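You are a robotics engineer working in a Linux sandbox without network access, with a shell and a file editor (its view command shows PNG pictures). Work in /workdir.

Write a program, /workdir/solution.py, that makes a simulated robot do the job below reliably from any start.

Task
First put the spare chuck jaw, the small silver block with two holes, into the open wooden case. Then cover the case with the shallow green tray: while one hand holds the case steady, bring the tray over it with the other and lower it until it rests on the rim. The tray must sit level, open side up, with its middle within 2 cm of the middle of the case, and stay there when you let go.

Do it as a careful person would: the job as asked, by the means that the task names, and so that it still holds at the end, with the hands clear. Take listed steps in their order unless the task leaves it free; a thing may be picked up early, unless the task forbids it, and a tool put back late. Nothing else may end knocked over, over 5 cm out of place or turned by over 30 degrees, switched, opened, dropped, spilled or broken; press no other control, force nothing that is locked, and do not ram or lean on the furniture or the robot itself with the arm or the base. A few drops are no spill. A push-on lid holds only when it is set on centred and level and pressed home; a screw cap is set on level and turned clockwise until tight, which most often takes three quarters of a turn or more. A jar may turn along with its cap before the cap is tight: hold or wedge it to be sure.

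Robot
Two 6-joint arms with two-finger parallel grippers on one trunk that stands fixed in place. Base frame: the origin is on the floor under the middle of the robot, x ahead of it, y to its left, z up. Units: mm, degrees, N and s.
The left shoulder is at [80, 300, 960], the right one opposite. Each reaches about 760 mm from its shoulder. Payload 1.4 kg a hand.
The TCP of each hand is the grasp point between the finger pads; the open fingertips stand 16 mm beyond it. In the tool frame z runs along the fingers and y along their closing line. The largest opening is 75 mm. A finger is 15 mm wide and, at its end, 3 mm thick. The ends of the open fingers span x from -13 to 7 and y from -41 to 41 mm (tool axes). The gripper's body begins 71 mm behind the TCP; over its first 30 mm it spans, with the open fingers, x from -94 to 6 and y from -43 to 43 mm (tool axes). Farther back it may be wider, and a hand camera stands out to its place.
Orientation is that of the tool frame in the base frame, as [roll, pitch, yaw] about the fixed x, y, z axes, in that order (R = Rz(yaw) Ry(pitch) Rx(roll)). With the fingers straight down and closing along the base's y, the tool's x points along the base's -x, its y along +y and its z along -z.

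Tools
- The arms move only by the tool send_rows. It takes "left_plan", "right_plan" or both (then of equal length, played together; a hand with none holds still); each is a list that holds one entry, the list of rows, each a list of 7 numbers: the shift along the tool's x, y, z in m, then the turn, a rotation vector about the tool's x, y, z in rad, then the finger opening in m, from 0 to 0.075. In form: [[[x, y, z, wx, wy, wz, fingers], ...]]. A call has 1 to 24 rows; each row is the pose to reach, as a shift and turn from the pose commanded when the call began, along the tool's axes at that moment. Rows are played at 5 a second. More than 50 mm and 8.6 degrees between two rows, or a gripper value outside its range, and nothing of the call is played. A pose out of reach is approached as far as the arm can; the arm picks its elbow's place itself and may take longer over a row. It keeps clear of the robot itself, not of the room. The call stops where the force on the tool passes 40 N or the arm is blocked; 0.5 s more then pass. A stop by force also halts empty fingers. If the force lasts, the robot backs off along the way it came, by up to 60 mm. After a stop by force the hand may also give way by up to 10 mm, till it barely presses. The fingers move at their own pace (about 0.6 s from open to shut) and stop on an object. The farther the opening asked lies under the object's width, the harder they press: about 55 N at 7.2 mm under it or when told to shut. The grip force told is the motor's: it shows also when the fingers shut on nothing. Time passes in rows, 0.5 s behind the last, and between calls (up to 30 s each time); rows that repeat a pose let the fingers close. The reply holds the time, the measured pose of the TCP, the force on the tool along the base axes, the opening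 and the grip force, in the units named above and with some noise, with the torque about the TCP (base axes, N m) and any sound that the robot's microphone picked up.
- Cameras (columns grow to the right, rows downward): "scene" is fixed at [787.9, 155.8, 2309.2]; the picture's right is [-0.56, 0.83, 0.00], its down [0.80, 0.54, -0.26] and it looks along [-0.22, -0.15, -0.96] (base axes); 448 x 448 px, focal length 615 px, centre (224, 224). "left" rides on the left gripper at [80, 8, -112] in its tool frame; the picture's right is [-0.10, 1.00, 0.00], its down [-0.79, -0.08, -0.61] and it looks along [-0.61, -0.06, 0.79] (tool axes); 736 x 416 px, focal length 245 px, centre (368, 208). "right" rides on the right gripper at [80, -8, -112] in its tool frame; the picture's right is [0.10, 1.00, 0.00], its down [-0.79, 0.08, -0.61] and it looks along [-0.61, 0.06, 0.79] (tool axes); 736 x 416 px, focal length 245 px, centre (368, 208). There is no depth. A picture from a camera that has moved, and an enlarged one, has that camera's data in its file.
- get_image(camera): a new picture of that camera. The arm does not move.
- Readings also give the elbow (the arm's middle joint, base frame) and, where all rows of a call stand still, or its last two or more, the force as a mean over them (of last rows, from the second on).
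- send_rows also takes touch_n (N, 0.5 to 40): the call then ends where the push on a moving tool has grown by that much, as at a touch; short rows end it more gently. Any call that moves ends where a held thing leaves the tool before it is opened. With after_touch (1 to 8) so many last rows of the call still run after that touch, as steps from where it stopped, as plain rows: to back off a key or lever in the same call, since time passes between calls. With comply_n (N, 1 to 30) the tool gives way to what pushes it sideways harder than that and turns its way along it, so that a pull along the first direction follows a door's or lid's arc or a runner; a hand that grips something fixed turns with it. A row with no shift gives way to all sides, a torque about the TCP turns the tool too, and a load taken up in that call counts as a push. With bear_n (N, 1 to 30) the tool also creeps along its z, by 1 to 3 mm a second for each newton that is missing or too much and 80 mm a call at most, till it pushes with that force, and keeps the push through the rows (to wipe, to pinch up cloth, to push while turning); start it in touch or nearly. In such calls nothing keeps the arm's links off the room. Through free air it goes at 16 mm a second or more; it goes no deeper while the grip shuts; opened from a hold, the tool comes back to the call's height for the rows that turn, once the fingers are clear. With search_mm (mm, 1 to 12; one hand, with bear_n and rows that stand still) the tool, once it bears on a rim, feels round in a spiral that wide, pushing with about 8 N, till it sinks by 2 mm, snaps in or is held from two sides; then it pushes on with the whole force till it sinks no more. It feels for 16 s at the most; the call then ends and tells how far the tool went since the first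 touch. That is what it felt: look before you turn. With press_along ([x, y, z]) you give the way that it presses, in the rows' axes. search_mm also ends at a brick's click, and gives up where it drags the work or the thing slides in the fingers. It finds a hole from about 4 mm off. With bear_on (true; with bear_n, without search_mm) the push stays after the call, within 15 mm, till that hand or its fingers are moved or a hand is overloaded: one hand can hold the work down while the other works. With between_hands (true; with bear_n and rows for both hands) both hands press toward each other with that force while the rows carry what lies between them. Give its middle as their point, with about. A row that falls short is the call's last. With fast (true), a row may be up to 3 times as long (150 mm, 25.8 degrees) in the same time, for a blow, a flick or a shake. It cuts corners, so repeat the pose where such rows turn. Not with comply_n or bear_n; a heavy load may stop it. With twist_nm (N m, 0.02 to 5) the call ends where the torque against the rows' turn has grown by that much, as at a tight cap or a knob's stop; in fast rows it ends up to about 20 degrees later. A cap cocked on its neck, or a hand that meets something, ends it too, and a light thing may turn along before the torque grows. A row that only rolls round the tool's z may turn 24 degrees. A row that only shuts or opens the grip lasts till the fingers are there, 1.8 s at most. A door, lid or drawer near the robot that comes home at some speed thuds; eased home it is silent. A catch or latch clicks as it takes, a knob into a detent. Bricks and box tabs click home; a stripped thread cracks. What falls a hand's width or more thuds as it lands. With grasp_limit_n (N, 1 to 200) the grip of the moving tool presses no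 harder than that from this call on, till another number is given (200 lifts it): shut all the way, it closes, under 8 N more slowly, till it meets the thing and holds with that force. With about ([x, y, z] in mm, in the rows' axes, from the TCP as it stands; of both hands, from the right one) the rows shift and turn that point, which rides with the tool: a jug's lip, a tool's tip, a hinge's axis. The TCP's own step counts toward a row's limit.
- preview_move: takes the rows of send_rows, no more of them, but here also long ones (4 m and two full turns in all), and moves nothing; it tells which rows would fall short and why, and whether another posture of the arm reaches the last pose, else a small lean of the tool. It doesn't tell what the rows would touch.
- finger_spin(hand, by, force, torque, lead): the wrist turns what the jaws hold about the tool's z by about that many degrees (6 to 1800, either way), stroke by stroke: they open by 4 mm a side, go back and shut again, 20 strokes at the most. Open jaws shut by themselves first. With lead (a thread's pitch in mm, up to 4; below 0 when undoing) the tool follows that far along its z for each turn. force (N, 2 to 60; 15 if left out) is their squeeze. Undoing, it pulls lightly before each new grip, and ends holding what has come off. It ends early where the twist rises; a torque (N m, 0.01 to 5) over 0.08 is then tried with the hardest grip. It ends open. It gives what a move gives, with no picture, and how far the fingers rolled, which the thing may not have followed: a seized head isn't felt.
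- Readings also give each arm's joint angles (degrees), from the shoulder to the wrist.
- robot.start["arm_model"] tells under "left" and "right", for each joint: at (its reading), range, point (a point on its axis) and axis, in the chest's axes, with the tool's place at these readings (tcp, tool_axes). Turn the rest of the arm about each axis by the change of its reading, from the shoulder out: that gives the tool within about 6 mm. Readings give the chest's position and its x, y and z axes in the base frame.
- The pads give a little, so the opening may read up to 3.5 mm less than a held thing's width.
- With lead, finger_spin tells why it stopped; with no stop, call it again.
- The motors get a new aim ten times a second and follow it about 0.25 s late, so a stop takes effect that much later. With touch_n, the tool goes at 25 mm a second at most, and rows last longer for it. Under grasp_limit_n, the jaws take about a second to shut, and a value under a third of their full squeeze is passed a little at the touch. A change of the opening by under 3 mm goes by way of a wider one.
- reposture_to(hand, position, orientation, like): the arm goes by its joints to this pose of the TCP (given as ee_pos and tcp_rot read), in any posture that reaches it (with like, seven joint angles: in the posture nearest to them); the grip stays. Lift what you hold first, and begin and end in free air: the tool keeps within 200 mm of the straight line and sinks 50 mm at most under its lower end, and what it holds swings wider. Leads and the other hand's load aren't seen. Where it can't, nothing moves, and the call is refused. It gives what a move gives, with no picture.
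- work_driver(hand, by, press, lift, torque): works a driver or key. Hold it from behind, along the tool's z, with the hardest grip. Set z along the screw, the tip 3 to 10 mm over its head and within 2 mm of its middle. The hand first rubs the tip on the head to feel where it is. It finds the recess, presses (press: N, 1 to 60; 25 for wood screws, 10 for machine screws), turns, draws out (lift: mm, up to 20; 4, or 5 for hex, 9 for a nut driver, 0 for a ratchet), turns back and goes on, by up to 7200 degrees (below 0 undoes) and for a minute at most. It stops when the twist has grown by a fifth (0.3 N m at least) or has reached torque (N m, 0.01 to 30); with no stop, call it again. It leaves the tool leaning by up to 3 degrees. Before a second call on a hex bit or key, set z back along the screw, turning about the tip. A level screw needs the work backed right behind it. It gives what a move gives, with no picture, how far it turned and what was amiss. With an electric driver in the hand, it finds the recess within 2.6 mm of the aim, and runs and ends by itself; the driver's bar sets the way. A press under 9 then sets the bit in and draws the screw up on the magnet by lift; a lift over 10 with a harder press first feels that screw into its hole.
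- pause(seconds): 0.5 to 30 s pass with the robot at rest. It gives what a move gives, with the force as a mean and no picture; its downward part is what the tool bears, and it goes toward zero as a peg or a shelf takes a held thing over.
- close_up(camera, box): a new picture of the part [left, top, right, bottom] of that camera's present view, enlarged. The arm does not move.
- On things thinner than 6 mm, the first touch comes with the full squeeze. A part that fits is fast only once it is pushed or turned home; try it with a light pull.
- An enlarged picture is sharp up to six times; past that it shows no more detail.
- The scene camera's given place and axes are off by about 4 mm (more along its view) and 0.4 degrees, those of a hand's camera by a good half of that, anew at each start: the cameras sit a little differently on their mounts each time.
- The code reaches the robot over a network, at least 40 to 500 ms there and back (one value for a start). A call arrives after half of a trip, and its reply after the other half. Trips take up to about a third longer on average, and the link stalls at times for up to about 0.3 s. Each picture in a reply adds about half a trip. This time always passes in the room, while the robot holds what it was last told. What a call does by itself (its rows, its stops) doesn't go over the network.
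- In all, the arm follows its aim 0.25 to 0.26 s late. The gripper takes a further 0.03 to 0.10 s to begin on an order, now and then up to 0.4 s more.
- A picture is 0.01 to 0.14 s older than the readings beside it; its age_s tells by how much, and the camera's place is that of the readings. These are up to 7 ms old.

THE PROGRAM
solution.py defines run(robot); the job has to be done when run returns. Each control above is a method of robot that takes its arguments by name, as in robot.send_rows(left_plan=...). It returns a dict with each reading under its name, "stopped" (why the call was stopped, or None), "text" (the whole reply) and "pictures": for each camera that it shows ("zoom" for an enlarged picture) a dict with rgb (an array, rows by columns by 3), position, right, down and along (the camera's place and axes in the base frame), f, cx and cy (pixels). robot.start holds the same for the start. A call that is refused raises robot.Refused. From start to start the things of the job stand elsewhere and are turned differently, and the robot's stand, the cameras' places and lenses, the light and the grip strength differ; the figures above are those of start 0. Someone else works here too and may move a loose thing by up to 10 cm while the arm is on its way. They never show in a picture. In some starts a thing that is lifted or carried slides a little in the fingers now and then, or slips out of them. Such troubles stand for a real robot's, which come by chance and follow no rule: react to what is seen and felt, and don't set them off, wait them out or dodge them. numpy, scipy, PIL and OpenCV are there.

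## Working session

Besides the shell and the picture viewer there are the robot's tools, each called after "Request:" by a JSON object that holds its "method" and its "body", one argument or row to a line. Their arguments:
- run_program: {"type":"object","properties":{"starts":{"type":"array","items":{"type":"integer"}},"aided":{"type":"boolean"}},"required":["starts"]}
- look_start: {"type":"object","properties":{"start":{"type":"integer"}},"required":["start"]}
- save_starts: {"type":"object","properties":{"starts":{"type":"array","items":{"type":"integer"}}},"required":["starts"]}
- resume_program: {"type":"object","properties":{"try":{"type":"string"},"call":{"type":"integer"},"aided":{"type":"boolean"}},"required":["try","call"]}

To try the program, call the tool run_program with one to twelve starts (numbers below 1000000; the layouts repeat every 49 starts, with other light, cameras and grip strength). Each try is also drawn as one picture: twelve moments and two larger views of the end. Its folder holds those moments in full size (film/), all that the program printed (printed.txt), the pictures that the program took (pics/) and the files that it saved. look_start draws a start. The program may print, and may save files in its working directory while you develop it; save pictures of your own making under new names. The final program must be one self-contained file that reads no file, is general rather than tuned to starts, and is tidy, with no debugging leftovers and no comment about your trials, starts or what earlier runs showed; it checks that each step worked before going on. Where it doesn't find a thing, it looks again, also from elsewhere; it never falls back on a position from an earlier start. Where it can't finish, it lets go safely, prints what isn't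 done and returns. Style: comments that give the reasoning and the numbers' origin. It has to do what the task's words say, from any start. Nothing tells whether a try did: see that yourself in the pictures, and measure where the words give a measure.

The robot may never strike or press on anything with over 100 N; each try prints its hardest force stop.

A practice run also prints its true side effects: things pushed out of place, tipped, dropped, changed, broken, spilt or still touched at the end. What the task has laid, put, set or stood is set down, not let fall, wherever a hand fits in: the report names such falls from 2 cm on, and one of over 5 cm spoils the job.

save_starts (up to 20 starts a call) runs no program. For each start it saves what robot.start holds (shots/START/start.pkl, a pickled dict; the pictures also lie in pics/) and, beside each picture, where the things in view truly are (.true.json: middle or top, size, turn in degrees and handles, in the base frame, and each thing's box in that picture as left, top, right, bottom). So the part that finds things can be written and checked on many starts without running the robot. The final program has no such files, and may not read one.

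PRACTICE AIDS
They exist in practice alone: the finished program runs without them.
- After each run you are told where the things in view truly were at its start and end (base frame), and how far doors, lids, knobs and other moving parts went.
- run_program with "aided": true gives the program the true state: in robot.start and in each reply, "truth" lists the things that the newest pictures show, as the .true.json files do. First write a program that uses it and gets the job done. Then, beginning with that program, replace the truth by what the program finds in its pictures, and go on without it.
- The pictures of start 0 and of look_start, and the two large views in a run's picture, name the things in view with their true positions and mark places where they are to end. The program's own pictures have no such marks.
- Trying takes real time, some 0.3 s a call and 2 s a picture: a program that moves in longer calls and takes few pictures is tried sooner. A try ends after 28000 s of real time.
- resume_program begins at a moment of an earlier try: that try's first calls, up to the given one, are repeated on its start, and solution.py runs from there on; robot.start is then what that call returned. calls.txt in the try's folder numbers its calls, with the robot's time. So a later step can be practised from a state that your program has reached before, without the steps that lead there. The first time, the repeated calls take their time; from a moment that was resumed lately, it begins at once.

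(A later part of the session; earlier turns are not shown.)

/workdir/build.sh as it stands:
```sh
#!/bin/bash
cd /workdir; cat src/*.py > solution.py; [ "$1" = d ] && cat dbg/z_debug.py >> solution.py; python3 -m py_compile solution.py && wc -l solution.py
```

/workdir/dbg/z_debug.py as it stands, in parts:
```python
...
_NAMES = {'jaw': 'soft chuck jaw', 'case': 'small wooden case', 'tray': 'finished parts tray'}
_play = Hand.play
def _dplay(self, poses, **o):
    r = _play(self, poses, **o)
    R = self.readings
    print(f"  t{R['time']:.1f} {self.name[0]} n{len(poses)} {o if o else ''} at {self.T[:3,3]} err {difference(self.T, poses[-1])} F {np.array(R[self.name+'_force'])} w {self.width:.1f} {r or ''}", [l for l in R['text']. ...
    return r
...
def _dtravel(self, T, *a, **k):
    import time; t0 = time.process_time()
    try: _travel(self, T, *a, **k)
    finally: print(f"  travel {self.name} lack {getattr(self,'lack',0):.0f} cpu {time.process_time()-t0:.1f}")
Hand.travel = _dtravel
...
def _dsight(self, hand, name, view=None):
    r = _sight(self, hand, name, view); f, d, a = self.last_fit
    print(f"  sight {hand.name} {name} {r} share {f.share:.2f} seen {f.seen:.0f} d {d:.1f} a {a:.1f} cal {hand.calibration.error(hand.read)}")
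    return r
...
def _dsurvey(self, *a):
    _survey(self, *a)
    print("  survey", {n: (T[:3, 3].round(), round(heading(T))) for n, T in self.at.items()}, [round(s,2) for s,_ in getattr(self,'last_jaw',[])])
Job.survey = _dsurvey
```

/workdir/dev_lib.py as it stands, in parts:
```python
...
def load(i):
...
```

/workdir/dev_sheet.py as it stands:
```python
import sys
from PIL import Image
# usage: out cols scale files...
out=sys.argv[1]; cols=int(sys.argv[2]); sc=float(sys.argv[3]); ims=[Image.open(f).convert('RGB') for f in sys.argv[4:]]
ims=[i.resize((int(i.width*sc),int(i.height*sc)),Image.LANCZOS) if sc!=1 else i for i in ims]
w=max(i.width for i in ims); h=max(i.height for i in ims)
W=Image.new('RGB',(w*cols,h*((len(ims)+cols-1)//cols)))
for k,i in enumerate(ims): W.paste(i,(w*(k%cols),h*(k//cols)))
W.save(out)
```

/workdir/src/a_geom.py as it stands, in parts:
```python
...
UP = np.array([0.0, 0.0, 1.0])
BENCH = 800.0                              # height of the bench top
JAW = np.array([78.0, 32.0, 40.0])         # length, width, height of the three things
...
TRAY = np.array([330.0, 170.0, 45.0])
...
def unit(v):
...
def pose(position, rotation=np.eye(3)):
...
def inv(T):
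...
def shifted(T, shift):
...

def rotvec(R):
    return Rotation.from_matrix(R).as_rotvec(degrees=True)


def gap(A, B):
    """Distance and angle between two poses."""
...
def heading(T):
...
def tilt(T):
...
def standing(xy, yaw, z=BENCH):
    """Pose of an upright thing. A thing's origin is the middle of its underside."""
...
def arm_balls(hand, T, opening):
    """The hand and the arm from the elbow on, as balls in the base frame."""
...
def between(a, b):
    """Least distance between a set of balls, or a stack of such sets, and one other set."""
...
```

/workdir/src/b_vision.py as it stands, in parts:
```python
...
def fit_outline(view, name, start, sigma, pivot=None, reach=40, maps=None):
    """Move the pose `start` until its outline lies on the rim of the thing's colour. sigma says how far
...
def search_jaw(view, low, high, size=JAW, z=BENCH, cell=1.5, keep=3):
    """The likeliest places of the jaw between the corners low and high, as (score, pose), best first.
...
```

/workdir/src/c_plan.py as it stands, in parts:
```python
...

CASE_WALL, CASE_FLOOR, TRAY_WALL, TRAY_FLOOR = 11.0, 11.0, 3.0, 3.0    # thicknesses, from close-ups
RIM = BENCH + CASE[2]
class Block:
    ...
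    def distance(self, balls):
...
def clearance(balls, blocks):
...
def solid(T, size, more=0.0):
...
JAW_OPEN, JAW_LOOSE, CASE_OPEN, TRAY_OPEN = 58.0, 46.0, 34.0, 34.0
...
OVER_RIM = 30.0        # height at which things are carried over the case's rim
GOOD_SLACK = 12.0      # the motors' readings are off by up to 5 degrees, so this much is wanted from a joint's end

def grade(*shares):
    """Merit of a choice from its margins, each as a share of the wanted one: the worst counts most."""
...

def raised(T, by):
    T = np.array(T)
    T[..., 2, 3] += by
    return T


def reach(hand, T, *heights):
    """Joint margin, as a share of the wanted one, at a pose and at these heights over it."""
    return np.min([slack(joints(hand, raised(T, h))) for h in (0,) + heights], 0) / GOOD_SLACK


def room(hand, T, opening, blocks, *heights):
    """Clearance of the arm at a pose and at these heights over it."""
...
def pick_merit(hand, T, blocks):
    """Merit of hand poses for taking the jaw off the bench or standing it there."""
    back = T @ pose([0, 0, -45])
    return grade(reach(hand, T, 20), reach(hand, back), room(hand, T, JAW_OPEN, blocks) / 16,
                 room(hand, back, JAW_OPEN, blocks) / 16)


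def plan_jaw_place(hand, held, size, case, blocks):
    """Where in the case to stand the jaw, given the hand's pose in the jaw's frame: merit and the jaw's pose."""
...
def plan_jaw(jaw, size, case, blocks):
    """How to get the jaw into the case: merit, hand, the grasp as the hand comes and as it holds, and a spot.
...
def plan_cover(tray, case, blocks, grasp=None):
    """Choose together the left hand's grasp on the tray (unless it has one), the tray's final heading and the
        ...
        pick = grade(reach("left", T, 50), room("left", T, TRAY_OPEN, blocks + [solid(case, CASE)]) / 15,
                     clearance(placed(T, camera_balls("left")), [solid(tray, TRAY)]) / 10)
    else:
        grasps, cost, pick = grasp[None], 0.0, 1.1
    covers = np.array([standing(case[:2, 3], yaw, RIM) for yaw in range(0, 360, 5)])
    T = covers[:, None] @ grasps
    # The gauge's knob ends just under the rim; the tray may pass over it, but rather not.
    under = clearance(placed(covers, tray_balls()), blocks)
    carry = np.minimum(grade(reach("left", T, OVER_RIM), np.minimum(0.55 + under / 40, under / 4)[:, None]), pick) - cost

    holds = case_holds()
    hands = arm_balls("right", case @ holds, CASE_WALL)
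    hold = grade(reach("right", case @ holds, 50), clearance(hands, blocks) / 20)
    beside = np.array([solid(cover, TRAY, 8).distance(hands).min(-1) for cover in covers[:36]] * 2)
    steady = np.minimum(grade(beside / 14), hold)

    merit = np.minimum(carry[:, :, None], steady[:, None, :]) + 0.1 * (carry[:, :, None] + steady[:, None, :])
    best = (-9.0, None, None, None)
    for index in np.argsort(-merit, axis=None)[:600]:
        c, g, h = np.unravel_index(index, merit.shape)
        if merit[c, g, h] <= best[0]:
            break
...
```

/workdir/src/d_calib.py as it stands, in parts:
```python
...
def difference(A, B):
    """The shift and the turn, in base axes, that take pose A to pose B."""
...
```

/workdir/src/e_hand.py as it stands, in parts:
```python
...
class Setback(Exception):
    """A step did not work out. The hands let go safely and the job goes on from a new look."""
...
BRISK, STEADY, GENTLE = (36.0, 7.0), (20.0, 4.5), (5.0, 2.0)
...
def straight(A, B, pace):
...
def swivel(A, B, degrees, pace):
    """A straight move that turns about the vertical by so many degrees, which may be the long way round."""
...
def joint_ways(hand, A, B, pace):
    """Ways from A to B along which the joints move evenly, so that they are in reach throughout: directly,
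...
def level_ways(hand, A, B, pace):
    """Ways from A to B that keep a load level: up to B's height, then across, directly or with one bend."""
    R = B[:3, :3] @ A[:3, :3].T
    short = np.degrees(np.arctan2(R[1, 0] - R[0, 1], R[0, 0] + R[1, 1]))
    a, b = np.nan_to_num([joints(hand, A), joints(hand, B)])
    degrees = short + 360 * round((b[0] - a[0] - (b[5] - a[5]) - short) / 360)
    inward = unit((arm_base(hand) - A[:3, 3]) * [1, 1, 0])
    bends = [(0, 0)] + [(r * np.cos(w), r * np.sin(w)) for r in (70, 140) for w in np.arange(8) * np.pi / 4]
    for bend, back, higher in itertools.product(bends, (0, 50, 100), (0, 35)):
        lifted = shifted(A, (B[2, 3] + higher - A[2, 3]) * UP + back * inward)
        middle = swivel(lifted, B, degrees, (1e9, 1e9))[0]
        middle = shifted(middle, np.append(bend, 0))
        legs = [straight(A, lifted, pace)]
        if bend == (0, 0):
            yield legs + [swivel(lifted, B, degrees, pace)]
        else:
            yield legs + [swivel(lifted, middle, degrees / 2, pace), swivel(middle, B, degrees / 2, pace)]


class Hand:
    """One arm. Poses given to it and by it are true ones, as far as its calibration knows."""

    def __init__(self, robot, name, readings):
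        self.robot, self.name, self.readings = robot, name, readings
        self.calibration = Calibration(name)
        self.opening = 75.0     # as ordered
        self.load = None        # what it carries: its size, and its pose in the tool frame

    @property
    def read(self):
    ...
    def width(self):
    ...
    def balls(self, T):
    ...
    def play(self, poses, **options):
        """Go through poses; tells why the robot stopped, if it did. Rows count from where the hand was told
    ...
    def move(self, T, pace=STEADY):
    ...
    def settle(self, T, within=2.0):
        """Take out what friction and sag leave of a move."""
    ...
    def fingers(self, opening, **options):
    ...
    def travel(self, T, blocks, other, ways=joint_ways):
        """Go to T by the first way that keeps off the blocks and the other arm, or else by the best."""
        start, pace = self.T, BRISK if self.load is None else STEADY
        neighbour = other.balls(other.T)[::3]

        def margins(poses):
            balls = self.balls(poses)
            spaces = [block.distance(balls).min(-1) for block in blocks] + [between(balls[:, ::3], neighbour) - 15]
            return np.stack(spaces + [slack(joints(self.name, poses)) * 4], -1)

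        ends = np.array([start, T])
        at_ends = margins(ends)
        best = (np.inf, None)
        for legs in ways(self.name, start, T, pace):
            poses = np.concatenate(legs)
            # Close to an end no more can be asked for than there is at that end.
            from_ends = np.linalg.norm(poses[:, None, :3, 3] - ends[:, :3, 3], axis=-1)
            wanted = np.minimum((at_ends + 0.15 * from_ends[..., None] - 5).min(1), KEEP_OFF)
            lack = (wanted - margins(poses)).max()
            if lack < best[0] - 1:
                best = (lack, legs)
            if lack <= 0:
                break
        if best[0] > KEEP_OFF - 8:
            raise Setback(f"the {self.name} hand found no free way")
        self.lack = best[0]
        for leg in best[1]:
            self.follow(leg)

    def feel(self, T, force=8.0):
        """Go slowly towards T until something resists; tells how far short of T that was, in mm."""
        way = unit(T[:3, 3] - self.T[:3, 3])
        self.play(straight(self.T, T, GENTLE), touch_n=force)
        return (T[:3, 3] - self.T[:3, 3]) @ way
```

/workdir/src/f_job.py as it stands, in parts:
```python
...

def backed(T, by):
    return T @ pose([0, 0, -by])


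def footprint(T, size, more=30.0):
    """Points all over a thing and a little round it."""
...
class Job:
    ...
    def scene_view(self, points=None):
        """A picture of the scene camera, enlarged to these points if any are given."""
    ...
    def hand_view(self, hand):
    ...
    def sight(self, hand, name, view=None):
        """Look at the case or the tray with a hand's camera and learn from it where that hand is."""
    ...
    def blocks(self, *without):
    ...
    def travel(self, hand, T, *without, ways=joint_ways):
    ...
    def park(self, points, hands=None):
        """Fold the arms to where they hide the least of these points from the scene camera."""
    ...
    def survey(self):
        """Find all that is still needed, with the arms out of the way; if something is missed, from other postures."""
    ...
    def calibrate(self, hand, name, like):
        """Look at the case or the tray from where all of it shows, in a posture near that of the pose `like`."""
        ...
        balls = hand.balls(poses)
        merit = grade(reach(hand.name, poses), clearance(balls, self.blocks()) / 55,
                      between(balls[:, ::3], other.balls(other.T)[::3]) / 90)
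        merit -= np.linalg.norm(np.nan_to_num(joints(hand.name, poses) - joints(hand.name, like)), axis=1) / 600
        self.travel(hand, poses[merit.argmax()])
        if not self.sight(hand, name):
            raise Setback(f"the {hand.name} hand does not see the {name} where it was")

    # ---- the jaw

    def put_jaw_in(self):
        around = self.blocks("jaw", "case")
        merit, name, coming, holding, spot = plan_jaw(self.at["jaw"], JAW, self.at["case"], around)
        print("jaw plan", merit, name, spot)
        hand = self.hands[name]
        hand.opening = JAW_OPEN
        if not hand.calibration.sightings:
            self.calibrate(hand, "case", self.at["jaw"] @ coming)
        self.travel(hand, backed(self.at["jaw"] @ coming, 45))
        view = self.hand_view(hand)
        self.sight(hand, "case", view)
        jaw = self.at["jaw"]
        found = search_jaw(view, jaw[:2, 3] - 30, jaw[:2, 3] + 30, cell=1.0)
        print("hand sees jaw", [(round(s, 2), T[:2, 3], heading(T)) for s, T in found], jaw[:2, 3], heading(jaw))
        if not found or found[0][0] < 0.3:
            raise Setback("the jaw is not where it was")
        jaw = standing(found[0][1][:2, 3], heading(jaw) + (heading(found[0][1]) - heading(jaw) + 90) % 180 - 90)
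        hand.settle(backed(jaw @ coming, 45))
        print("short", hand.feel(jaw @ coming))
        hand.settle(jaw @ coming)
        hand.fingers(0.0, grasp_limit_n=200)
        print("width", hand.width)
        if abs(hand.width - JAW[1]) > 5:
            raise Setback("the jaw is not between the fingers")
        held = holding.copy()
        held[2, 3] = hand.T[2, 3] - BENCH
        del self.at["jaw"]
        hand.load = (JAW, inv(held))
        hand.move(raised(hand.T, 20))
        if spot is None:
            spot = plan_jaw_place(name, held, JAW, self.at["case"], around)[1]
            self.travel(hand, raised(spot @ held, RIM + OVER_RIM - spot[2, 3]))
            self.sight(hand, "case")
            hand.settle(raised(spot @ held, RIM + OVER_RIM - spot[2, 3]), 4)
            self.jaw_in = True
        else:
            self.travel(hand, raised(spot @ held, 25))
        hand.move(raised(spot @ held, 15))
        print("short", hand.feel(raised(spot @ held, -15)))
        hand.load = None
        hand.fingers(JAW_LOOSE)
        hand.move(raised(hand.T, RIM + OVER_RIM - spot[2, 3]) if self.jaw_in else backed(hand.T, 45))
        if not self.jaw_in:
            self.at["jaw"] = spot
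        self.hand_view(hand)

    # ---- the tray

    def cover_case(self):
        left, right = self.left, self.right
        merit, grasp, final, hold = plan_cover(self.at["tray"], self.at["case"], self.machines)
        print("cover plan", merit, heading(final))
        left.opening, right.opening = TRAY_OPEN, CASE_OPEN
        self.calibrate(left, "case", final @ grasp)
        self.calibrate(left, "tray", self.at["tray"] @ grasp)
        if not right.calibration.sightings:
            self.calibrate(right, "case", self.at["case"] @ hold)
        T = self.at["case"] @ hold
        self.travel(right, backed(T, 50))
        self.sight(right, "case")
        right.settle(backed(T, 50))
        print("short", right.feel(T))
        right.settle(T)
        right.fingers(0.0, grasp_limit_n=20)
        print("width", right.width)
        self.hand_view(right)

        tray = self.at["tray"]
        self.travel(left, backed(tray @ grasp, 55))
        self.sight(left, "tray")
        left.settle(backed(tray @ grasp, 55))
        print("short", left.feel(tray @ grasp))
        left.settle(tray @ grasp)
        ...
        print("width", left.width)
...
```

Request:
{"method": "run_program", "body": {
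  "starts": [1]
}}

```text
start 1: the program ran to its end; ended at 104 s after 69 calls; force stops 0; side effects: none; picture: runs/009_start1/film.png
truly, at the start (base frame, mm): soft chuck jaw middle [530.0, -326.0, 820.0], turned 55.0 degrees; small wooden case middle [471.0, -45.0, 849.0], turned -21.0 degrees; finished parts tray middle [464.0, 275.0, 822.0], turned -90.0 degrees; parts scale tare button middle [664.0, 405.0, 819.0], slid to -0.0 (shut 0.0, open 2.0); parts scale middle [750.0, 460.0, 809.0], turned -90.0 degrees; deburrer switch middle [648.0, -340.0, 842.0], turned to -40.0 degrees (shut -40.0, open 40.0)
truly, at the end (base frame, mm): small wooden case middle [471.0, -45.0, 849.0], turned -21.0 degrees; finished parts tray middle [464.0, -37.0, 920.0], turned -145.0 degrees; deburrer switch middle [648.0, -340.0, 842.0], turned to -40.0 degrees (shut -40.0, open 40.0)
truly, parts that move: parts scale tare button slides from 0 (shut) to 2 (open) mm: -0 at the start, -0 to -0 on the way, -0 at the end; deburrer switch turns from -40 (shut) to 40 (open) degrees: -40 at the start, -40 to -40 on the way, -40 at the end; gauge slide slides from 0 (shut) to 56 (open) mm: 0 at the start, 0 to 0 on the way, 0 at the end; deburring cone turns from 0 (shut) to 360 (open) degrees: 0 at the start, 0 to 0 on the way, 0 at the end

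  t71.0 l n2  at [383.5 275.8 824.7] err [ 2.7 -1.3  2.3 -0.1 -0.7  0.3] F [-4.1  0.1 -1. ] w 33.8  
  t72.0 l n2  at [385.  274.9 824.6] err [ 1.2 -0.4  2.4 -0.1 -0.2  0.2] F [ 2.5 -0.8  0.2] w 33.8  
  t73.0 l n2  at [383.4 274.9 824.8] err [ 2.8 -0.3  2.2 -0.2 -0.6  0.1] F [-0.8  1.  -1.3] w 33.8  
  t73.9 l n2  at [386.6 274.5 827. ] err [-0.5 -0.  -0.  -0.1 -0.  -0.3] F [-0.7 -0.2 -1.3] w 33.8  
  t74.9 l n1 {'grasp_limit_n': 200} at [387.2 274.4 827.3] err [-0.6  0.1 -0.3  0.1  0.2 -0.1] F [ 1.3 -1.1  0.1] w 2.9  
width 2.9
  t76.1 l n3  at [377.8 276.2 854.8] err [ 9.4 -1.7  7.5 -0.3 -2.2  0.1] F [-0.2 -0.1 -5.5] w 2.9  
in hand 1.0 248.0 [-1.9  0.6 -0.9  0.4  0.7  0.2] 2.981960191843441
  t82.9 l n7  at [375.8 276.3 955.1] err [ 2.  -0.2  0.2 -0.  -0.2  0.3] F [ 0.6  0.6 -5.3] w 2.9  
  t85.1 l n8  at [502.2 252.5 965.1] err [ 1.4 -4.1 -9.7 -0.2  0.5 -0.2] F [-10.3   2.9  -6.3] w 2.9  
  t88.5 l n14  at [435.2  24.8 955.7] err [-3.7 -2.1 -0.4 -1.   0.3  0.4] F [-4.8  7.  -5.7] w 2.9  
  travel left lack 3 cpu 4.8
  t89.5 l n2  at [433.9  23.  951.9] err [-2.4 -0.3  3.4 -0.8  0.2  0.4] F [ 3.2 -1.9 -0.7] w 2.9  
  t90.5 l n2  at [431.2  22.8 951.9] err [ 0.3 -0.1  3.5 -0.5 -0.4 -0.3] F [ 6.7 -5.9 -0.3] w 2.9  
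  t91.5 l n2  at [431.1  23.  952.6] err [ 0.4 -0.3  2.7 -0.1 -0.1 -0.2] F [ 2.9 -2.8 -2.6] w 2.9  
above 0.9942196531791907 688.0 [ 2.6  2.7  3.1 -0.3  0.5  0.2]
  t93.0 l n10 {'touch_n': 8.0} at [425.3  28.3 945.2] err [  6.2  -5.5 -34.9  -1.7  -1.9  -0. ] F [-2.3  3.1 -2.9] w 2.9 stopped in row 3 (left hand): the force on the tool changed by as much as was asked; the commanded pose now lies on the row's line, as far along as the tool got 
short 34.941917727126366
  t94.1 l n1  at [428.5  25.6 945.8] err [-3.2  2.7 -0.6  0.7  0.7  0.1] F [-0.7  0.6 -1.6] w 19.8  
  t95.5 l n4  at [ 410.1    8.8 1001.8] err [-1.9  1.8 -7.1  1.4  1.2  0. ] F [-5.5  6.9 -3.7] w 19.8  
  t96.5 r n1  at [ 544.7 -137.2  894.3] err [ 0.   0.2  0.2 -0.  -0.   0.1] F [ 0.  -0.8 -0.1] w 24.1  
  t97.8 r n4  at [ 531.1 -172.1  918.5] err [-0.1 -2.1  6.7  0.6 -0.4  0.1] F [ 0.7  0.8 -2.5] w 24.1  
  t100.5 l n10  at [ 294.3  211.6 1040.4] err [ 0.7  2.9 -0.4 -0.9 -0.5 -0.3] F [ 1.7 -3.4  2.2] w 19.8  
  travel left lack -8 cpu 0.1
  t101.8 r n3  at [ 531.1 -172.8  970.8] err [ 1.5  0.8  3.8 -0.3 -0.9 -0.1] F [ 0.7  0.1 -1.6] w 24.1  
  t104.4 r n10  at [ 298.1 -215.  1045.4] err [-3.2  0.6 -5.4 -0.5  1.6 -0.5] F [ 1.7 -0.6  2.4] w 24.1  
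  travel right lack -3 cpu 0.1
```

```bash
cd /workdir && cut -c1-190 runs/009_start1/printed.txt | sed -n 14,80p; python3 dev_sheet.py pics/s.png 3 0.7 runs/009_start1/pics/0[1-9]*_{left,right}.png
```

```text
  sight right case True share 1.00 seen 432 d 2.8 a 0.4 cal [11.3 -2.4  3.8 -1.1 -3.4  3.8]
hand sees jaw [(0.87, array([ 540.2, -327.6]), np.float64(55.0))] [ 539.9 -322. ] 55.0
  t17.8 r n2  at [ 530.7 -340.4  866.1] err [ 0.6  0.2  2.2 -0.  -0.   0.4] F [0.2 0.8 0.8] w 58.0  
  t18.8 r n2  at [ 530.6 -340.2  866.5] err [ 0.8  0.   1.8  0.  -0.1  0.4] F [-4.7  1.8 -0.5] w 58.0  
  t21.6 r n11 {'touch_n': 8.0} at [ 542.3 -331.   830.7] err [-2.1  3.4 -4.7 -0.1  0.2  0. ] F [ 1.7 -0.6  0.7] w 58.0  
short 4.902966464388531
  t22.6 r n2  at [ 540.1 -327.   824.5] err [ 0.1 -0.5  1.5  0.2 -0.1 -0.5] F [1.4 0.1 1.5] w 58.0  
  t23.6 r n1 {'grasp_limit_n': 200} at [ 539.8 -326.9  823.3] err [ 0.3 -0.1  1.2 -0.   0.   0.3] F [ 3.9 -1.5  1.7] w 31.7  
width 31.7
  t24.8 r n3  at [ 532.6 -326.4  829.7] err [ 7.2 -0.6 13.6 -0.2 -2.2  0. ] F [-6.   1.3 -4.2] w 31.7  
  t26.6 r n5  at [ 543.  -327.3  878.5] err [ 2.1 -0.   7.4  0.2 -0.9  0.1] F [ 7.6 -1.5 -3.1] w 31.7  
  t31.0 r n19  at [ 457.8  -65.1 1056.1] err [ 4.2  1.9  6.2  1.8 -0.7 -0.2] F [9.3 5.5 3.3] w 31.7  
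  t33.0 r n7  at [473.1 -54.5 964.9] err [ -1.   -3.  -13.6  -0.2   1.8  -0.2] F [-5.8 -2.4 -3.5] w 31.7  
  travel right lack -5 cpu 0.3
  sight right case True share 1.00 seen 392 d 6.2 a 0.3 cal [ 7.9  6.1  4.6  0.2 -3.4  3.8]
  t34.1 r n2  at [474.1 -57.3 954.9] err [-2.1 -0.2 -3.5 -0.4  0.6  0.3] F [0.8 1.3 0. ] w 31.7  
  t35.1 r n2  at [472.8 -57.5 949.2] err [-0.7 -0.1  2.1 -0.2 -0.1  0.1] F [-4.3 -1.7 -3.1] w 31.7  
  t37.1 r n7  at [473.2 -56.5 852.3] err [-1.2 -1.1 -3.  -0.2 -0.2 -0.1] F [ 2.9  1.4 -0.8] w 31.7  
  t39.5 r n8 {'touch_n': 8.0} at [472.  -56.7 833.4] err [  0.   -0.9 -14.   -0.   -0.1   0.2] F [1.  0.1 0. ] w 31.7 stopped in row 8 (right hand): the force on the tool changed by as much 
short 14.051308659784933
  t40.5 r n1  at [472.2 -56.9 833.3] err [-0.2  0.2  0.1  0.   0.  -0. ] F [-2.  -0.9  0.1] w 45.7  
  t42.6 r n8  at [472.  -55.8 944.5] err [ 0.3 -1.   5.8  0.3 -0.4 -0.1] F [-1.7 -2.2 -1.4] w 45.7  
  t45.2 r n9  at [ 295.5 -211.6 1043.7] err [-0.5 -2.9 -3.7 -0.5  0.6 -0.7] F [3.  2.9 2.6] w 45.7  
  travel right lack -15 cpu 0.1
  survey {'case': (array([478., -43., 800.]), 70), 'tray': (array([469., 275., 800.]), 91)} [0.86]
cover plan 1.1425748082089786 35.0
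  t48.9 l n12  at [ 384.3  -16.9 1002.7] err [ 0.3 -1.8 -2.5  0.  -0.2  0.2] F [-5.4  7.7 -3.9] w 33.8  
  travel left lack -50 cpu 0.1
  sight left case True share 0.99 seen 620 d 12.9 a 4.5 cal [ 4.6  9.7 -7.   0.6  3.8  0.6]
  t51.9 l n11  at [382.2 178.6 947.2] err [ 0.3  5.8  3.2 -0.  -0.3  0.5] F [ 1.5 -2.9 -1. ] w 33.8  
  travel left lack -23 cpu 0.1
  sight left tray True share 0.96 seen 704 d 12.3 a 1.5 cal [ 5.2  0.3 -7.9 -0.7  4.2  1.3]
  t54.7 r n10  at [ 525.6 -179.3  926.2] err [ 4.1  4.8  0.2  1.  -0.7  0.9] F [-4.7  1.   0.2] w 33.8  
  travel right lack -5 cpu 0.1
  sight right case True share 0.96 seen 828 d 3.7 a 0.7 cal [ 8.2  2.   3.8 -1.4 -5.   3. ]
  t55.8 r n2  at [ 531.6 -176.6  928.4] err [-1.9  2.1 -2.1 -0.4  0.9 -0. ] F [-1.   0.4  0.9] w 33.8  
  t56.8 r n2  at [ 531.  -174.8  927.8] err [-1.3  0.3 -1.4 -0.3  0.6 -0.2] F [-2.9 -0.1  0.6] w 33.8  
  t59.8 r n12 {'touch_n': 8.0} at [ 540.3 -138.4  894.9] err [ 3.   0.9  0.7 -0.4 -0.9 -0.1] F [-3.4 -1.1 -0.1] w 33.8  
short 0.9454505893267878
  t60.8 r n2  at [ 542.8 -137.1  894.4] err [ 0.5 -0.4  1.2  0.  -0.5 -0.1] F [-4.4 -1.3 -0.3] w 33.8  
  t63.1 r n1 {'grasp_limit_n': 20} at [ 544.7 -136.5  894.5] err [-1.9 -0.5 -0.1  0.1  0.6  0.2] F [ 0.7 -0.5  0.6] w 10.1  
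width 10.1
  t65.7 l n9  at [385.4 250.4 878.4] err [ 1.  -1.7 -2.9 -0.1  0.7  0. ] F [-2.6  0.7 -1.1] w 33.8  
  travel left lack -5 cpu 0.1
  sight left tray True share 0.92 seen 488 d 5.5 a 1.6 cal [ 5.1 -1.9 -3.2 -2.1  2.5  2.8]
  t66.8 l n2  at [386.8 249.3 875.6] err [-0.4 -0.6 -0.  -0.1  0.5 -0.4] F [-6.7  3.  -0.4] w 33.8  
  t70.0 l n13 {'touch_n': 8.0} at [389.2 273.6 828.6] err [-3.   0.9 -1.6  0.4  0.1 -0.3] F [ 0.4 -0.6  0.7] w 33.8  
short 1.8901252481077024
  t71.0 l n2  at [383.5 275.8 824.7] err [ 2.7 -1.3  2.3 -0.1 -0.7  0.3] F [-4.1  0.1 -1. ] w 33.8  
  t72.0 l n2  at [385.  274.9 824.6] err [ 1.2 -0.4  2.4 -0.1 -0.2  0.2] F [ 2.5 -0.8  0.2] w 33.8  
  t73.0 l n2  at [383.4 274.9 824.8] err [ 2.8 -0.3  2.2 -0.2 -0.6  0.1] F [-0.8  1.  -1.3] w 33.8  
  t73.9 l n2  at [386.6 274.5 827. ] err [-0.5 -0.  -0.  -0.1 -0.  -0.3] F [-0.7 -0.2 -1.3] w 33.8  
  t74.9 l n1 {'grasp_limit_n': 200} at [387.2 274.4 827.3] err [-0.6  0.1 -0.3  0.1  0.2 -0.1] F [ 1.3 -1.1  0.1] w 2.9  
width 2.9
  t76.1 l n3  at [377.8 276.2 854.8] err [ 9.4 -1.7  7.5 -0.3 -2.2  0.1] F [-0.2 -0.1 -5.5] w 2.9  
in hand 1.0 248.0 [-1.9  0.6 -0.9  0.4  0.7  0.2] 2.981960191843441
  t82.9 l n7  at [375.8 276.3 955.1] err [ 2.  -0.2  0.2 -0.  -0.2  0.3] F [ 0.6  0.6 -5.3] w 2.9  
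  t85.1 l n8  at [502.2 252.5 965.1] err [ 1.4 -4.1 -9.7 -0.2  0.5 -0.2] F [-10.3   2.9  -6.3] w 2.9  
  t88.5 l n14  at [435.2  24.8 955.7] err [-3.7 -2.1 -0.4 -1.   0.3  0.4] F [-4.8  7.  -5.7] w 2.9  
  travel left lack 3 cpu 4.8
  t89.5 l n2  at [433.9  23.  951.9] err [-2.4 -0.3  3.4 -0.8  0.2  0.4] F [ 3.2 -1.9 -0.7] w 2.9  
  t90.5 l n2  at [431.2  22.8 951.9] err [ 0.3 -0.1  3.5 -0.5 -0.4 -0.3] F [ 6.7 -5.9 -0.3] w 2.9  
  t91.5 l n2  at [431.1  23.  952.6] err [ 0.4 -0.3  2.7 -0.1 -0.1 -0.2] F [ 2.9 -2.8 -2.6] w 2.9  
above 0.9942196531791907 688.0 [ 2.6  2.7  3.1 -0.3  0.5  0.2]
  t93.0 l n10 {'touch_n': 8.0} at [425.3  28.3 945.2] err [  6.2  -5.5 -34.9  -1.7  -1.9  -0. ] F [-2.3  3.1 -2.9] w 2.9 stopped in row 3 (left hand): the force on the tool changed by as muc
short 34.941917727126366
  t94.1 l n1  at [428.5  25.6 945.8] err [-3.2  2.7 -0.6  0.7  0.7  0.1] F [-0.7  0.6 -1.6] w 19.8  
```

View /workdir/pics/s.png

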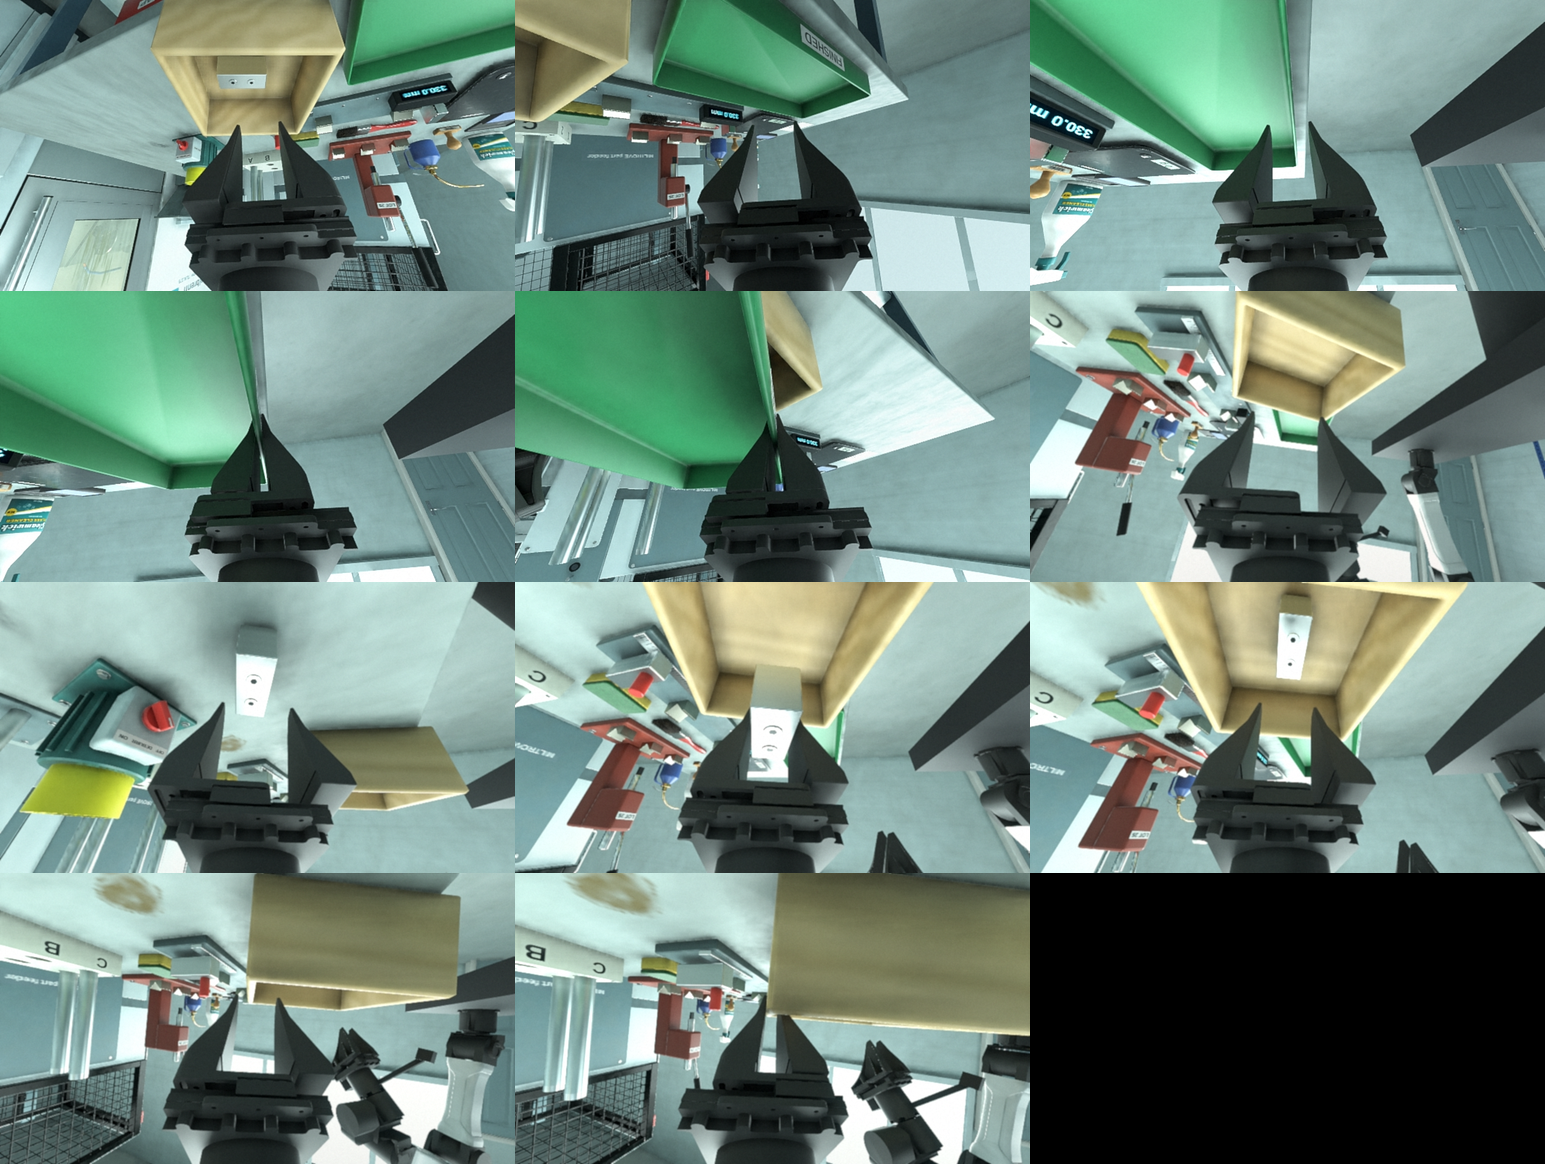

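View /workdir/runs/009_start1/film.png

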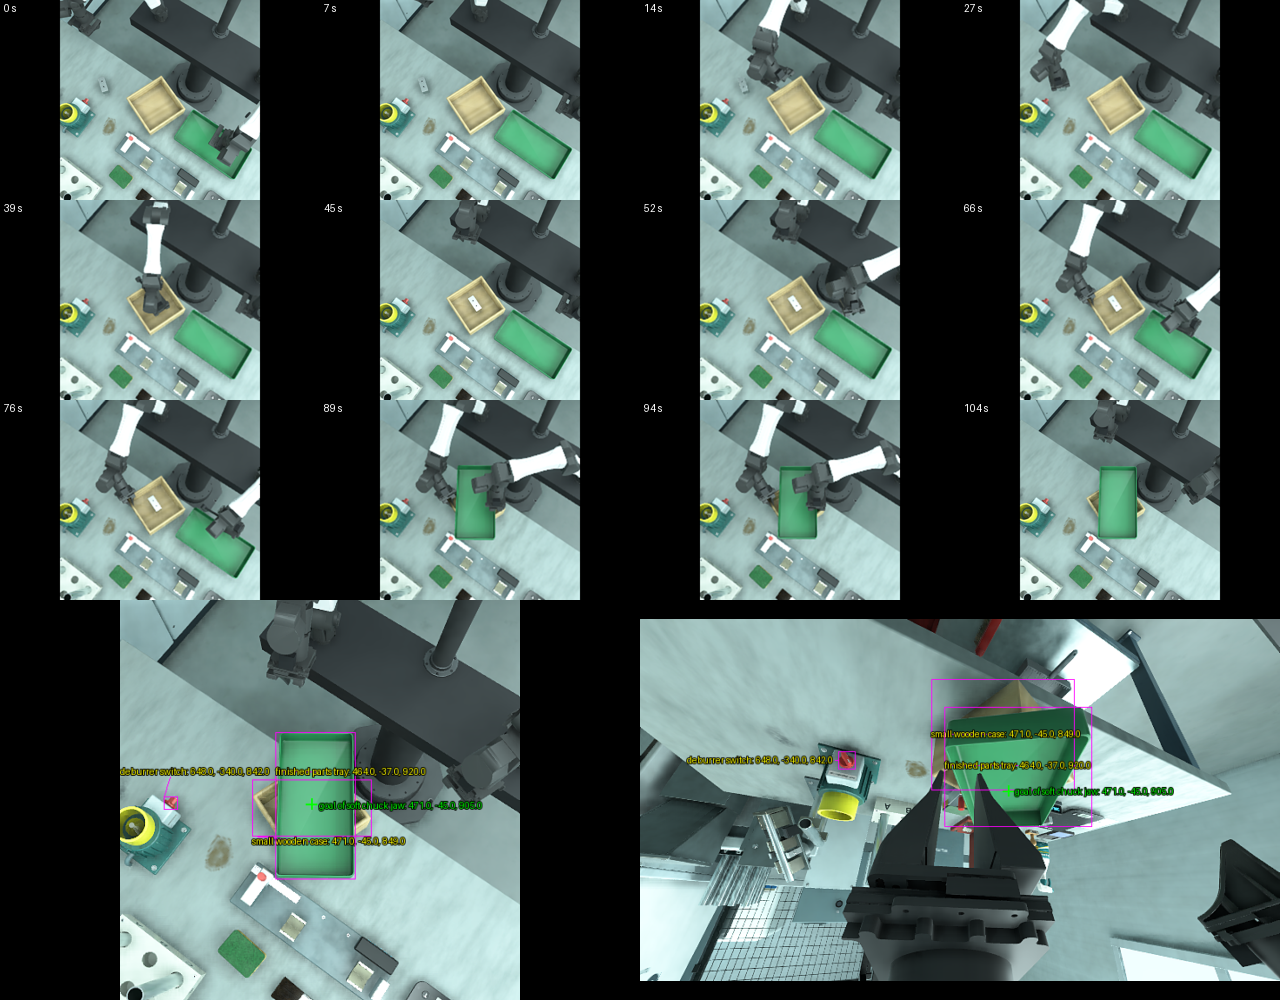

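```bash
cd /workdir && python3 - <<'EOF'
s=open('src/e_hand.py').read()
s=s[:s.index('    def feel(self')]+'''    def approach(self, T):
        """Go the last stretch to T slowly, in steps that each aim back at the straight line. Tells how many mm
        short of T something resisted. Joint friction can pass for a touch, so it takes two steps that gain nothing."""
        way = unit(T[:3, 3] - self.T[:3, 3])
        left, stuck = (T[:3, 3] - self.T[:3, 3]) @ way, 0
        while left > 3 and stuck < 2:
            self.play(straight(self.T, shifted(T, -way * max(left - 16, 0)), GENTLE), touch_n=13)
            before, left = left, (T[:3, 3] - self.T[:3, 3]) @ way
            stuck = stuck + 1 if before - left < 2.5 else 0
        return left

    def grasp(self, T, width, force=200):
        """Come from the stand-off to T and shut the fingers on something this wide."""
        self.settle(backed(T, STAND_OFF), 5)
        self.way_out = backed(T, STAND_OFF)
        if self.approach(T) > 8:
            raise Setback(f"the {self.name} hand met something on its way in")
        self.settle(T, 3)
        self.fingers(0.0, grasp_limit_n=force)
        # The pads give, so the opening may read up to 3.5 mm less than the width.
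        if not max(1.0, width - 4.5) < self.width < width + 3:
            raise Setback(f"the {self.name} hand shut to {self.width:.0f} mm instead of {width:.0f}")

    def set_down(self, T):
        """Lower the load, which should come to rest with the hand at T. Tells how far above T it did."""
        return self.approach(raised(T, -25)) - 25

    def release(self):
        """Open just enough to be free, and leave by the way out."""
        self.load = None
        if self.opening == 0:
            self.fingers(min(self.width + 15, 75))
        if self.way_out is not None:
            way_out, self.way_out = self.way_out, None
            self.move(way_out)
'''
s=s.replace('''        self.load = None        # what it carries: its size, and its pose in the tool frame
''','''        self.load = None        # what it carries: its size, and its pose in the tool frame
        self.way_out = None     # while it is in close quarters: a pose in the clear, straight from here
''')
s=s.replace('''            spaces = [block.distance(balls).min(-1) for block in blocks] + [between(balls[:, ::3], neighbour) - 15]
''','''            spaces = [block.distance(balls).min(-1) for block in blocks]
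            spaces.append(between(balls[:, ::3], neighbour[::3]) - 15)
            if self.load:
                spaces.append(box_distance(poses @ self.load[1], self.load[0], neighbour))
''').replace("neighbour = other.balls(other.T)[::3]","neighbour = other.balls(other.T)")
s=s.replace("spaces.append(between(balls[:, ::3], neighbour[::3]) - 15)","spaces.append(between(arm_balls(self.name, poses, round(self.width))[:, ::3], neighbour[::3]) - 15)")
s=s.replace('''    for bend, back, higher in itertools.product(bends, (0, 50, 100), (0, 35)):''','''    for bend, back, higher in itertools.product(bends, (0, 50, 100), (10, 45)):''')
s=s.replace('''        middle = swivel(lifted, B, degrees, (1e9, 1e9))[0]
        middle = shifted(middle, np.append(bend, 0))
''','''        middle = shifted(swivel(lifted, B, degrees, (1e9, 1e9))[0], np.append(bend, 0))
''')
s=s.replace('''class Hand:
''','''def any_ways(hand, A, B, pace):
    return itertools.chain(itertools.islice(level_ways(hand, A, B, pace), 6), joint_ways(hand, A, B, pace))


class Hand:
''')
open('src/e_hand.py','w').write(s)

s=open('src/a_geom.py').read()
s=s.replace('''def rotvec(R):''','''def raised(T, by):
    T = np.array(T)
    T[..., 2, 3] += by
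    return T


def backed(T, by):
    """A hand's pose drawn back along its fingers."""
    return T @ pose([0, 0, -by])


def rotvec(R):''')
s+='''

def box_distance(poses, size, balls):
    """Least distance between a set of balls and a thing at each of a stack of poses."""
    local = (balls[:, :3] - poses[:, None, :3, 3]) @ poses[:, :3, :3] - size[2] / 2 * UP
    over = abs(local) - size / 2
    return (np.linalg.norm(np.maximum(over, 0), axis=-1) + np.minimum(over.max(-1), 0) - balls[:, 3]).min(-1)
'''
open('src/a_geom.py','w').write(s)

s=open('src/c_plan.py').read()
s=s.replace('''def raised(T, by):
    T = np.array(T)
    T[..., 2, 3] += by
    return T


''','')
s=s.replace("    back = T @ pose([0, 0, -45])","    back = backed(T, STAND_OFF)")
s=s.replace("GOOD_SLACK =","STAND_OFF = 52.0       # a hand stops and looks this far before a grasp, its fingertips still above the thing\nGOOD_SLACK =")
s=s.replace("CASE_WALL, CASE_FLOOR, TRAY_WALL, TRAY_FLOOR = 11.0, 11.0, 3.0, 3.0","CASE_WALL, CASE_FLOOR, TRAY_WALL = 10.0, 10.0, 3.0")
s=s.replace('''    carry = np.minimum(grade(reach("left", T, OVER_RIM), np.minimum(0.55 + under / 40, under / 4)[:, None]), pick) - cost
''','''    carry = np.minimum(grade(reach("left", T, OVER_RIM), np.minimum(0.55 + under / 40, under / 4)[:, None]), pick) - cost
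    carry -= np.array([gap(tray, cover)[1] for cover in covers])[:, None] / 3000
''')
s=s.replace('''clearance(hands, blocks) / 20)
''','''clearance(hands, blocks + [solid(tray, TRAY)]) / 20)
''')
open('src/c_plan.py','w').write(s)

s=open('src/f_job.py').read()
s=s.replace('''def backed(T, by):
    return T @ pose([0, 0, -by])


''','')
s=s[:s.index('    # ---- the jaw')]+'''    # ---- the jaw

    def take_jaw(self):
        """Pick the jaw up. Gives the hand, and a spot on the bench if it needs a second grasp from there."""
        jaw = self.at["jaw"]
        merit, name, coming, holding, spot = plan_jaw(jaw, JAW, self.at["case"], self.blocks("jaw", "case"))
        print("jaw plan", merit, name, spot)
        hand = self.hands[name]
        hand.opening = JAW_OPEN
        if not hand.calibration.sightings:
            self.calibrate(hand, "case", jaw @ coming)
        self.travel(hand, backed(jaw @ coming, STAND_OFF))
        view = self.hand_view(hand)
        self.sight(hand, "case", view)
        found = search_jaw(view, jaw[:2, 3] - 25, jaw[:2, 3] + 25, cell=1.0)
        print("hand sees jaw", [(round(s, 2), T[:2, 3], round(heading(T))) for s, T in found], jaw[:2, 3], heading(jaw))
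        if not found or found[0][0] < 0.3:
            raise Setback("the jaw is not where it was")
        jaw = standing(found[0][1][:2, 3], heading(jaw) + (heading(found[0][1]) - heading(jaw) + 90) % 180 - 90)
        hand.grasp(jaw @ coming, JAW[1])
        hand.load = (JAW, inv(raised(holding, hand.T[2, 3] - BENCH - holding[2, 3])))
        del self.at["jaw"]
        hand.way_out = None
        hand.move(raised(hand.T, 28))
        return hand, spot

    def put_jaw_in(self):
        hand, spot = self.take_jaw()
        held = inv(hand.load[1])
        if spot is not None:
            self.travel(hand, raised(spot @ held, 30))
            hand.way_out = backed(spot @ held, STAND_OFF)
            hand.set_down(spot @ held)
            hand.release()
            self.at["jaw"] = spot
            return
        place = plan_jaw_place(hand.name, held, JAW, self.at["case"], self.blocks("case"))[1]
        above = raised(place @ held, RIM + OVER_RIM - place[2, 3])
        self.travel(hand, above, ways=any_ways)
        if not self.sight(hand, "case"):
            raise Setback("the case is not where it was")
        hand.settle(above, 6)
        hand.way_out = above
        hand.move(raised(place @ held, 55))
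        print("jaw rests", hand.set_down(place @ held))
        hand.release()
        self.jaw_in = True
        self.hand_view(hand)

    # ---- the tray

    def cover_case(self):
        left, right = self.left, self.right
        merit, grasp, final, hold = plan_cover(self.at["tray"], self.at["case"], self.machines)
        print("cover plan", merit, heading(final))
        left.opening, right.opening = TRAY_OPEN, CASE_OPEN
        self.calibrate(left, "case", final @ grasp)
        self.calibrate(left, "tray", self.at["tray"] @ grasp)
        if not right.calibration.sightings:
            self.calibrate(right, "case", self.at["case"] @ hold)
        T = self.at["case"] @ hold
        self.travel(right, backed(T, STAND_OFF))
        if not self.sight(right, "case"):
            raise Setback("the case is not where it was")
        right.grasp(T, CASE_WALL, 20)

        tray = self.at["tray"]
        self.travel(left, backed(tray @ grasp, STAND_OFF))
        if not self.sight(left, "tray"):
            raise Setback("the tray is not where it was")
        left.grasp(tray @ grasp, TRAY_WALL)
        held = inv(left.T) @ tray
        del self.at["tray"]
        left.load = (TRAY, held)
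        left.way_out = None
        left.move(raised(left.T, 35))
        fit = fit_outline(self.hand_view(left), "tray", left.T @ held, [4, 4, 4, 6, 6, 6], left.T[:3, 3], 40)
        print("in hand", fit.share, fit.seen, difference(left.T @ held, fit.T), tilt(fit.T))
        held = inv(left.T) @ fit.T
        left.load = (TRAY, held)
        away = final[:3, 1] * np.sign(final[:3, 1] @ (final[:3, 3] - right.T[:3, 3]))
        above = shifted(final, OVER_RIM * UP + 20 * away) @ inv(held)
        self.travel(left, above, ways=level_ways)
        fit = fit_outline(self.hand_view(left), "tray", left.T @ held, [4, 4, 4, 6, 6, 6], left.T[:3, 3], 40)
        print("in hand", fit.share, fit.seen, difference(left.T @ held, fit.T), tilt(fit.T))
        held = inv(left.T) @ fit.T
        view = self.scene_view(footprint(final, TRAY, 40))
        fit = fit_outline(view, "tray", left.T @ held, [15, 15, 3, 1, 1, 3], reach=28)
        print("above", fit.share, fit.seen, difference(left.T @ held, fit.T))
        final = shifted(final, 2 * away - (fit.T - left.T @ held)[:3, 3] * [1, 1, 0])
        left.settle(raised(final, 16) @ inv(held), 4)
        print("tray rests", left.set_down(final @ inv(held)))
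        view = self.scene_view(footprint(final, TRAY, 40))
        fit = fit_outline(view, "tray", final, [15, 15, 1, 1, 1, 3], reach=28)
        print("on rim", fit.share, fit.seen, fit.T[:3, 3] - self.at["case"][:3, 3])
        left.way_out = backed(left.T, STAND_OFF)
        left.release()
        self.at["tray"] = final
        right.release()
        self.tray_on = True
        self.park(footprint(final, TRAY))
        view = self.scene_view(footprint(final, TRAY, 40))
        fit = fit_outline(view, "tray", final, [15, 15, 1, 1, 1, 3], reach=28)
        print("final", fit.share, fit.seen, fit.T[:3, 3] - self.at["case"][:3, 3])


def run(robot):
    job = Job(robot)
    for hand in job.hands.values():
        hand.move(raised(hand.T, 70), BRISK)
    for _ in range(6):
        try:
            job.survey()
            job.cover_case() if job.jaw_in else job.put_jaw_in()
        except Setback as setback:
            print("SETBACK", setback)
            for hand in job.hands.values():
                if hand.load and hand.width > 1:
                    return
                hand.release()
        if job.tray_on:
            return
'''
open('src/f_job.py','w').write(s)

s=open('dbg/z_debug.py').read()
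s=s.replace('''print(f"  t{R''','''_log(f"  t{R''').replace('finally: print(','finally: _log(').replace('''    print(f"  sight''','''    _log(f"  sight''').replace('print("  survey"','_log("  survey"')
s=s.replace("_play = Hand.play",'''_print = print
def _log(*a):
    with open('log.txt', 'a') as f: _print(*a, file=f)
def print(*a):
    _log(*a)
    if any(k in str(a[0]) for k in ('SETBACK', 'Setback', 'final', 'not', 'Not', 'done')): _print(*a)
_play = Hand.play''')
s=s.replace("{r or ''}\",","{(r or '')[:110]}\",")
open('dbg/z_debug.py','w').write(s)
EOF
./build.sh d
```

```text
1341 solution.py
```

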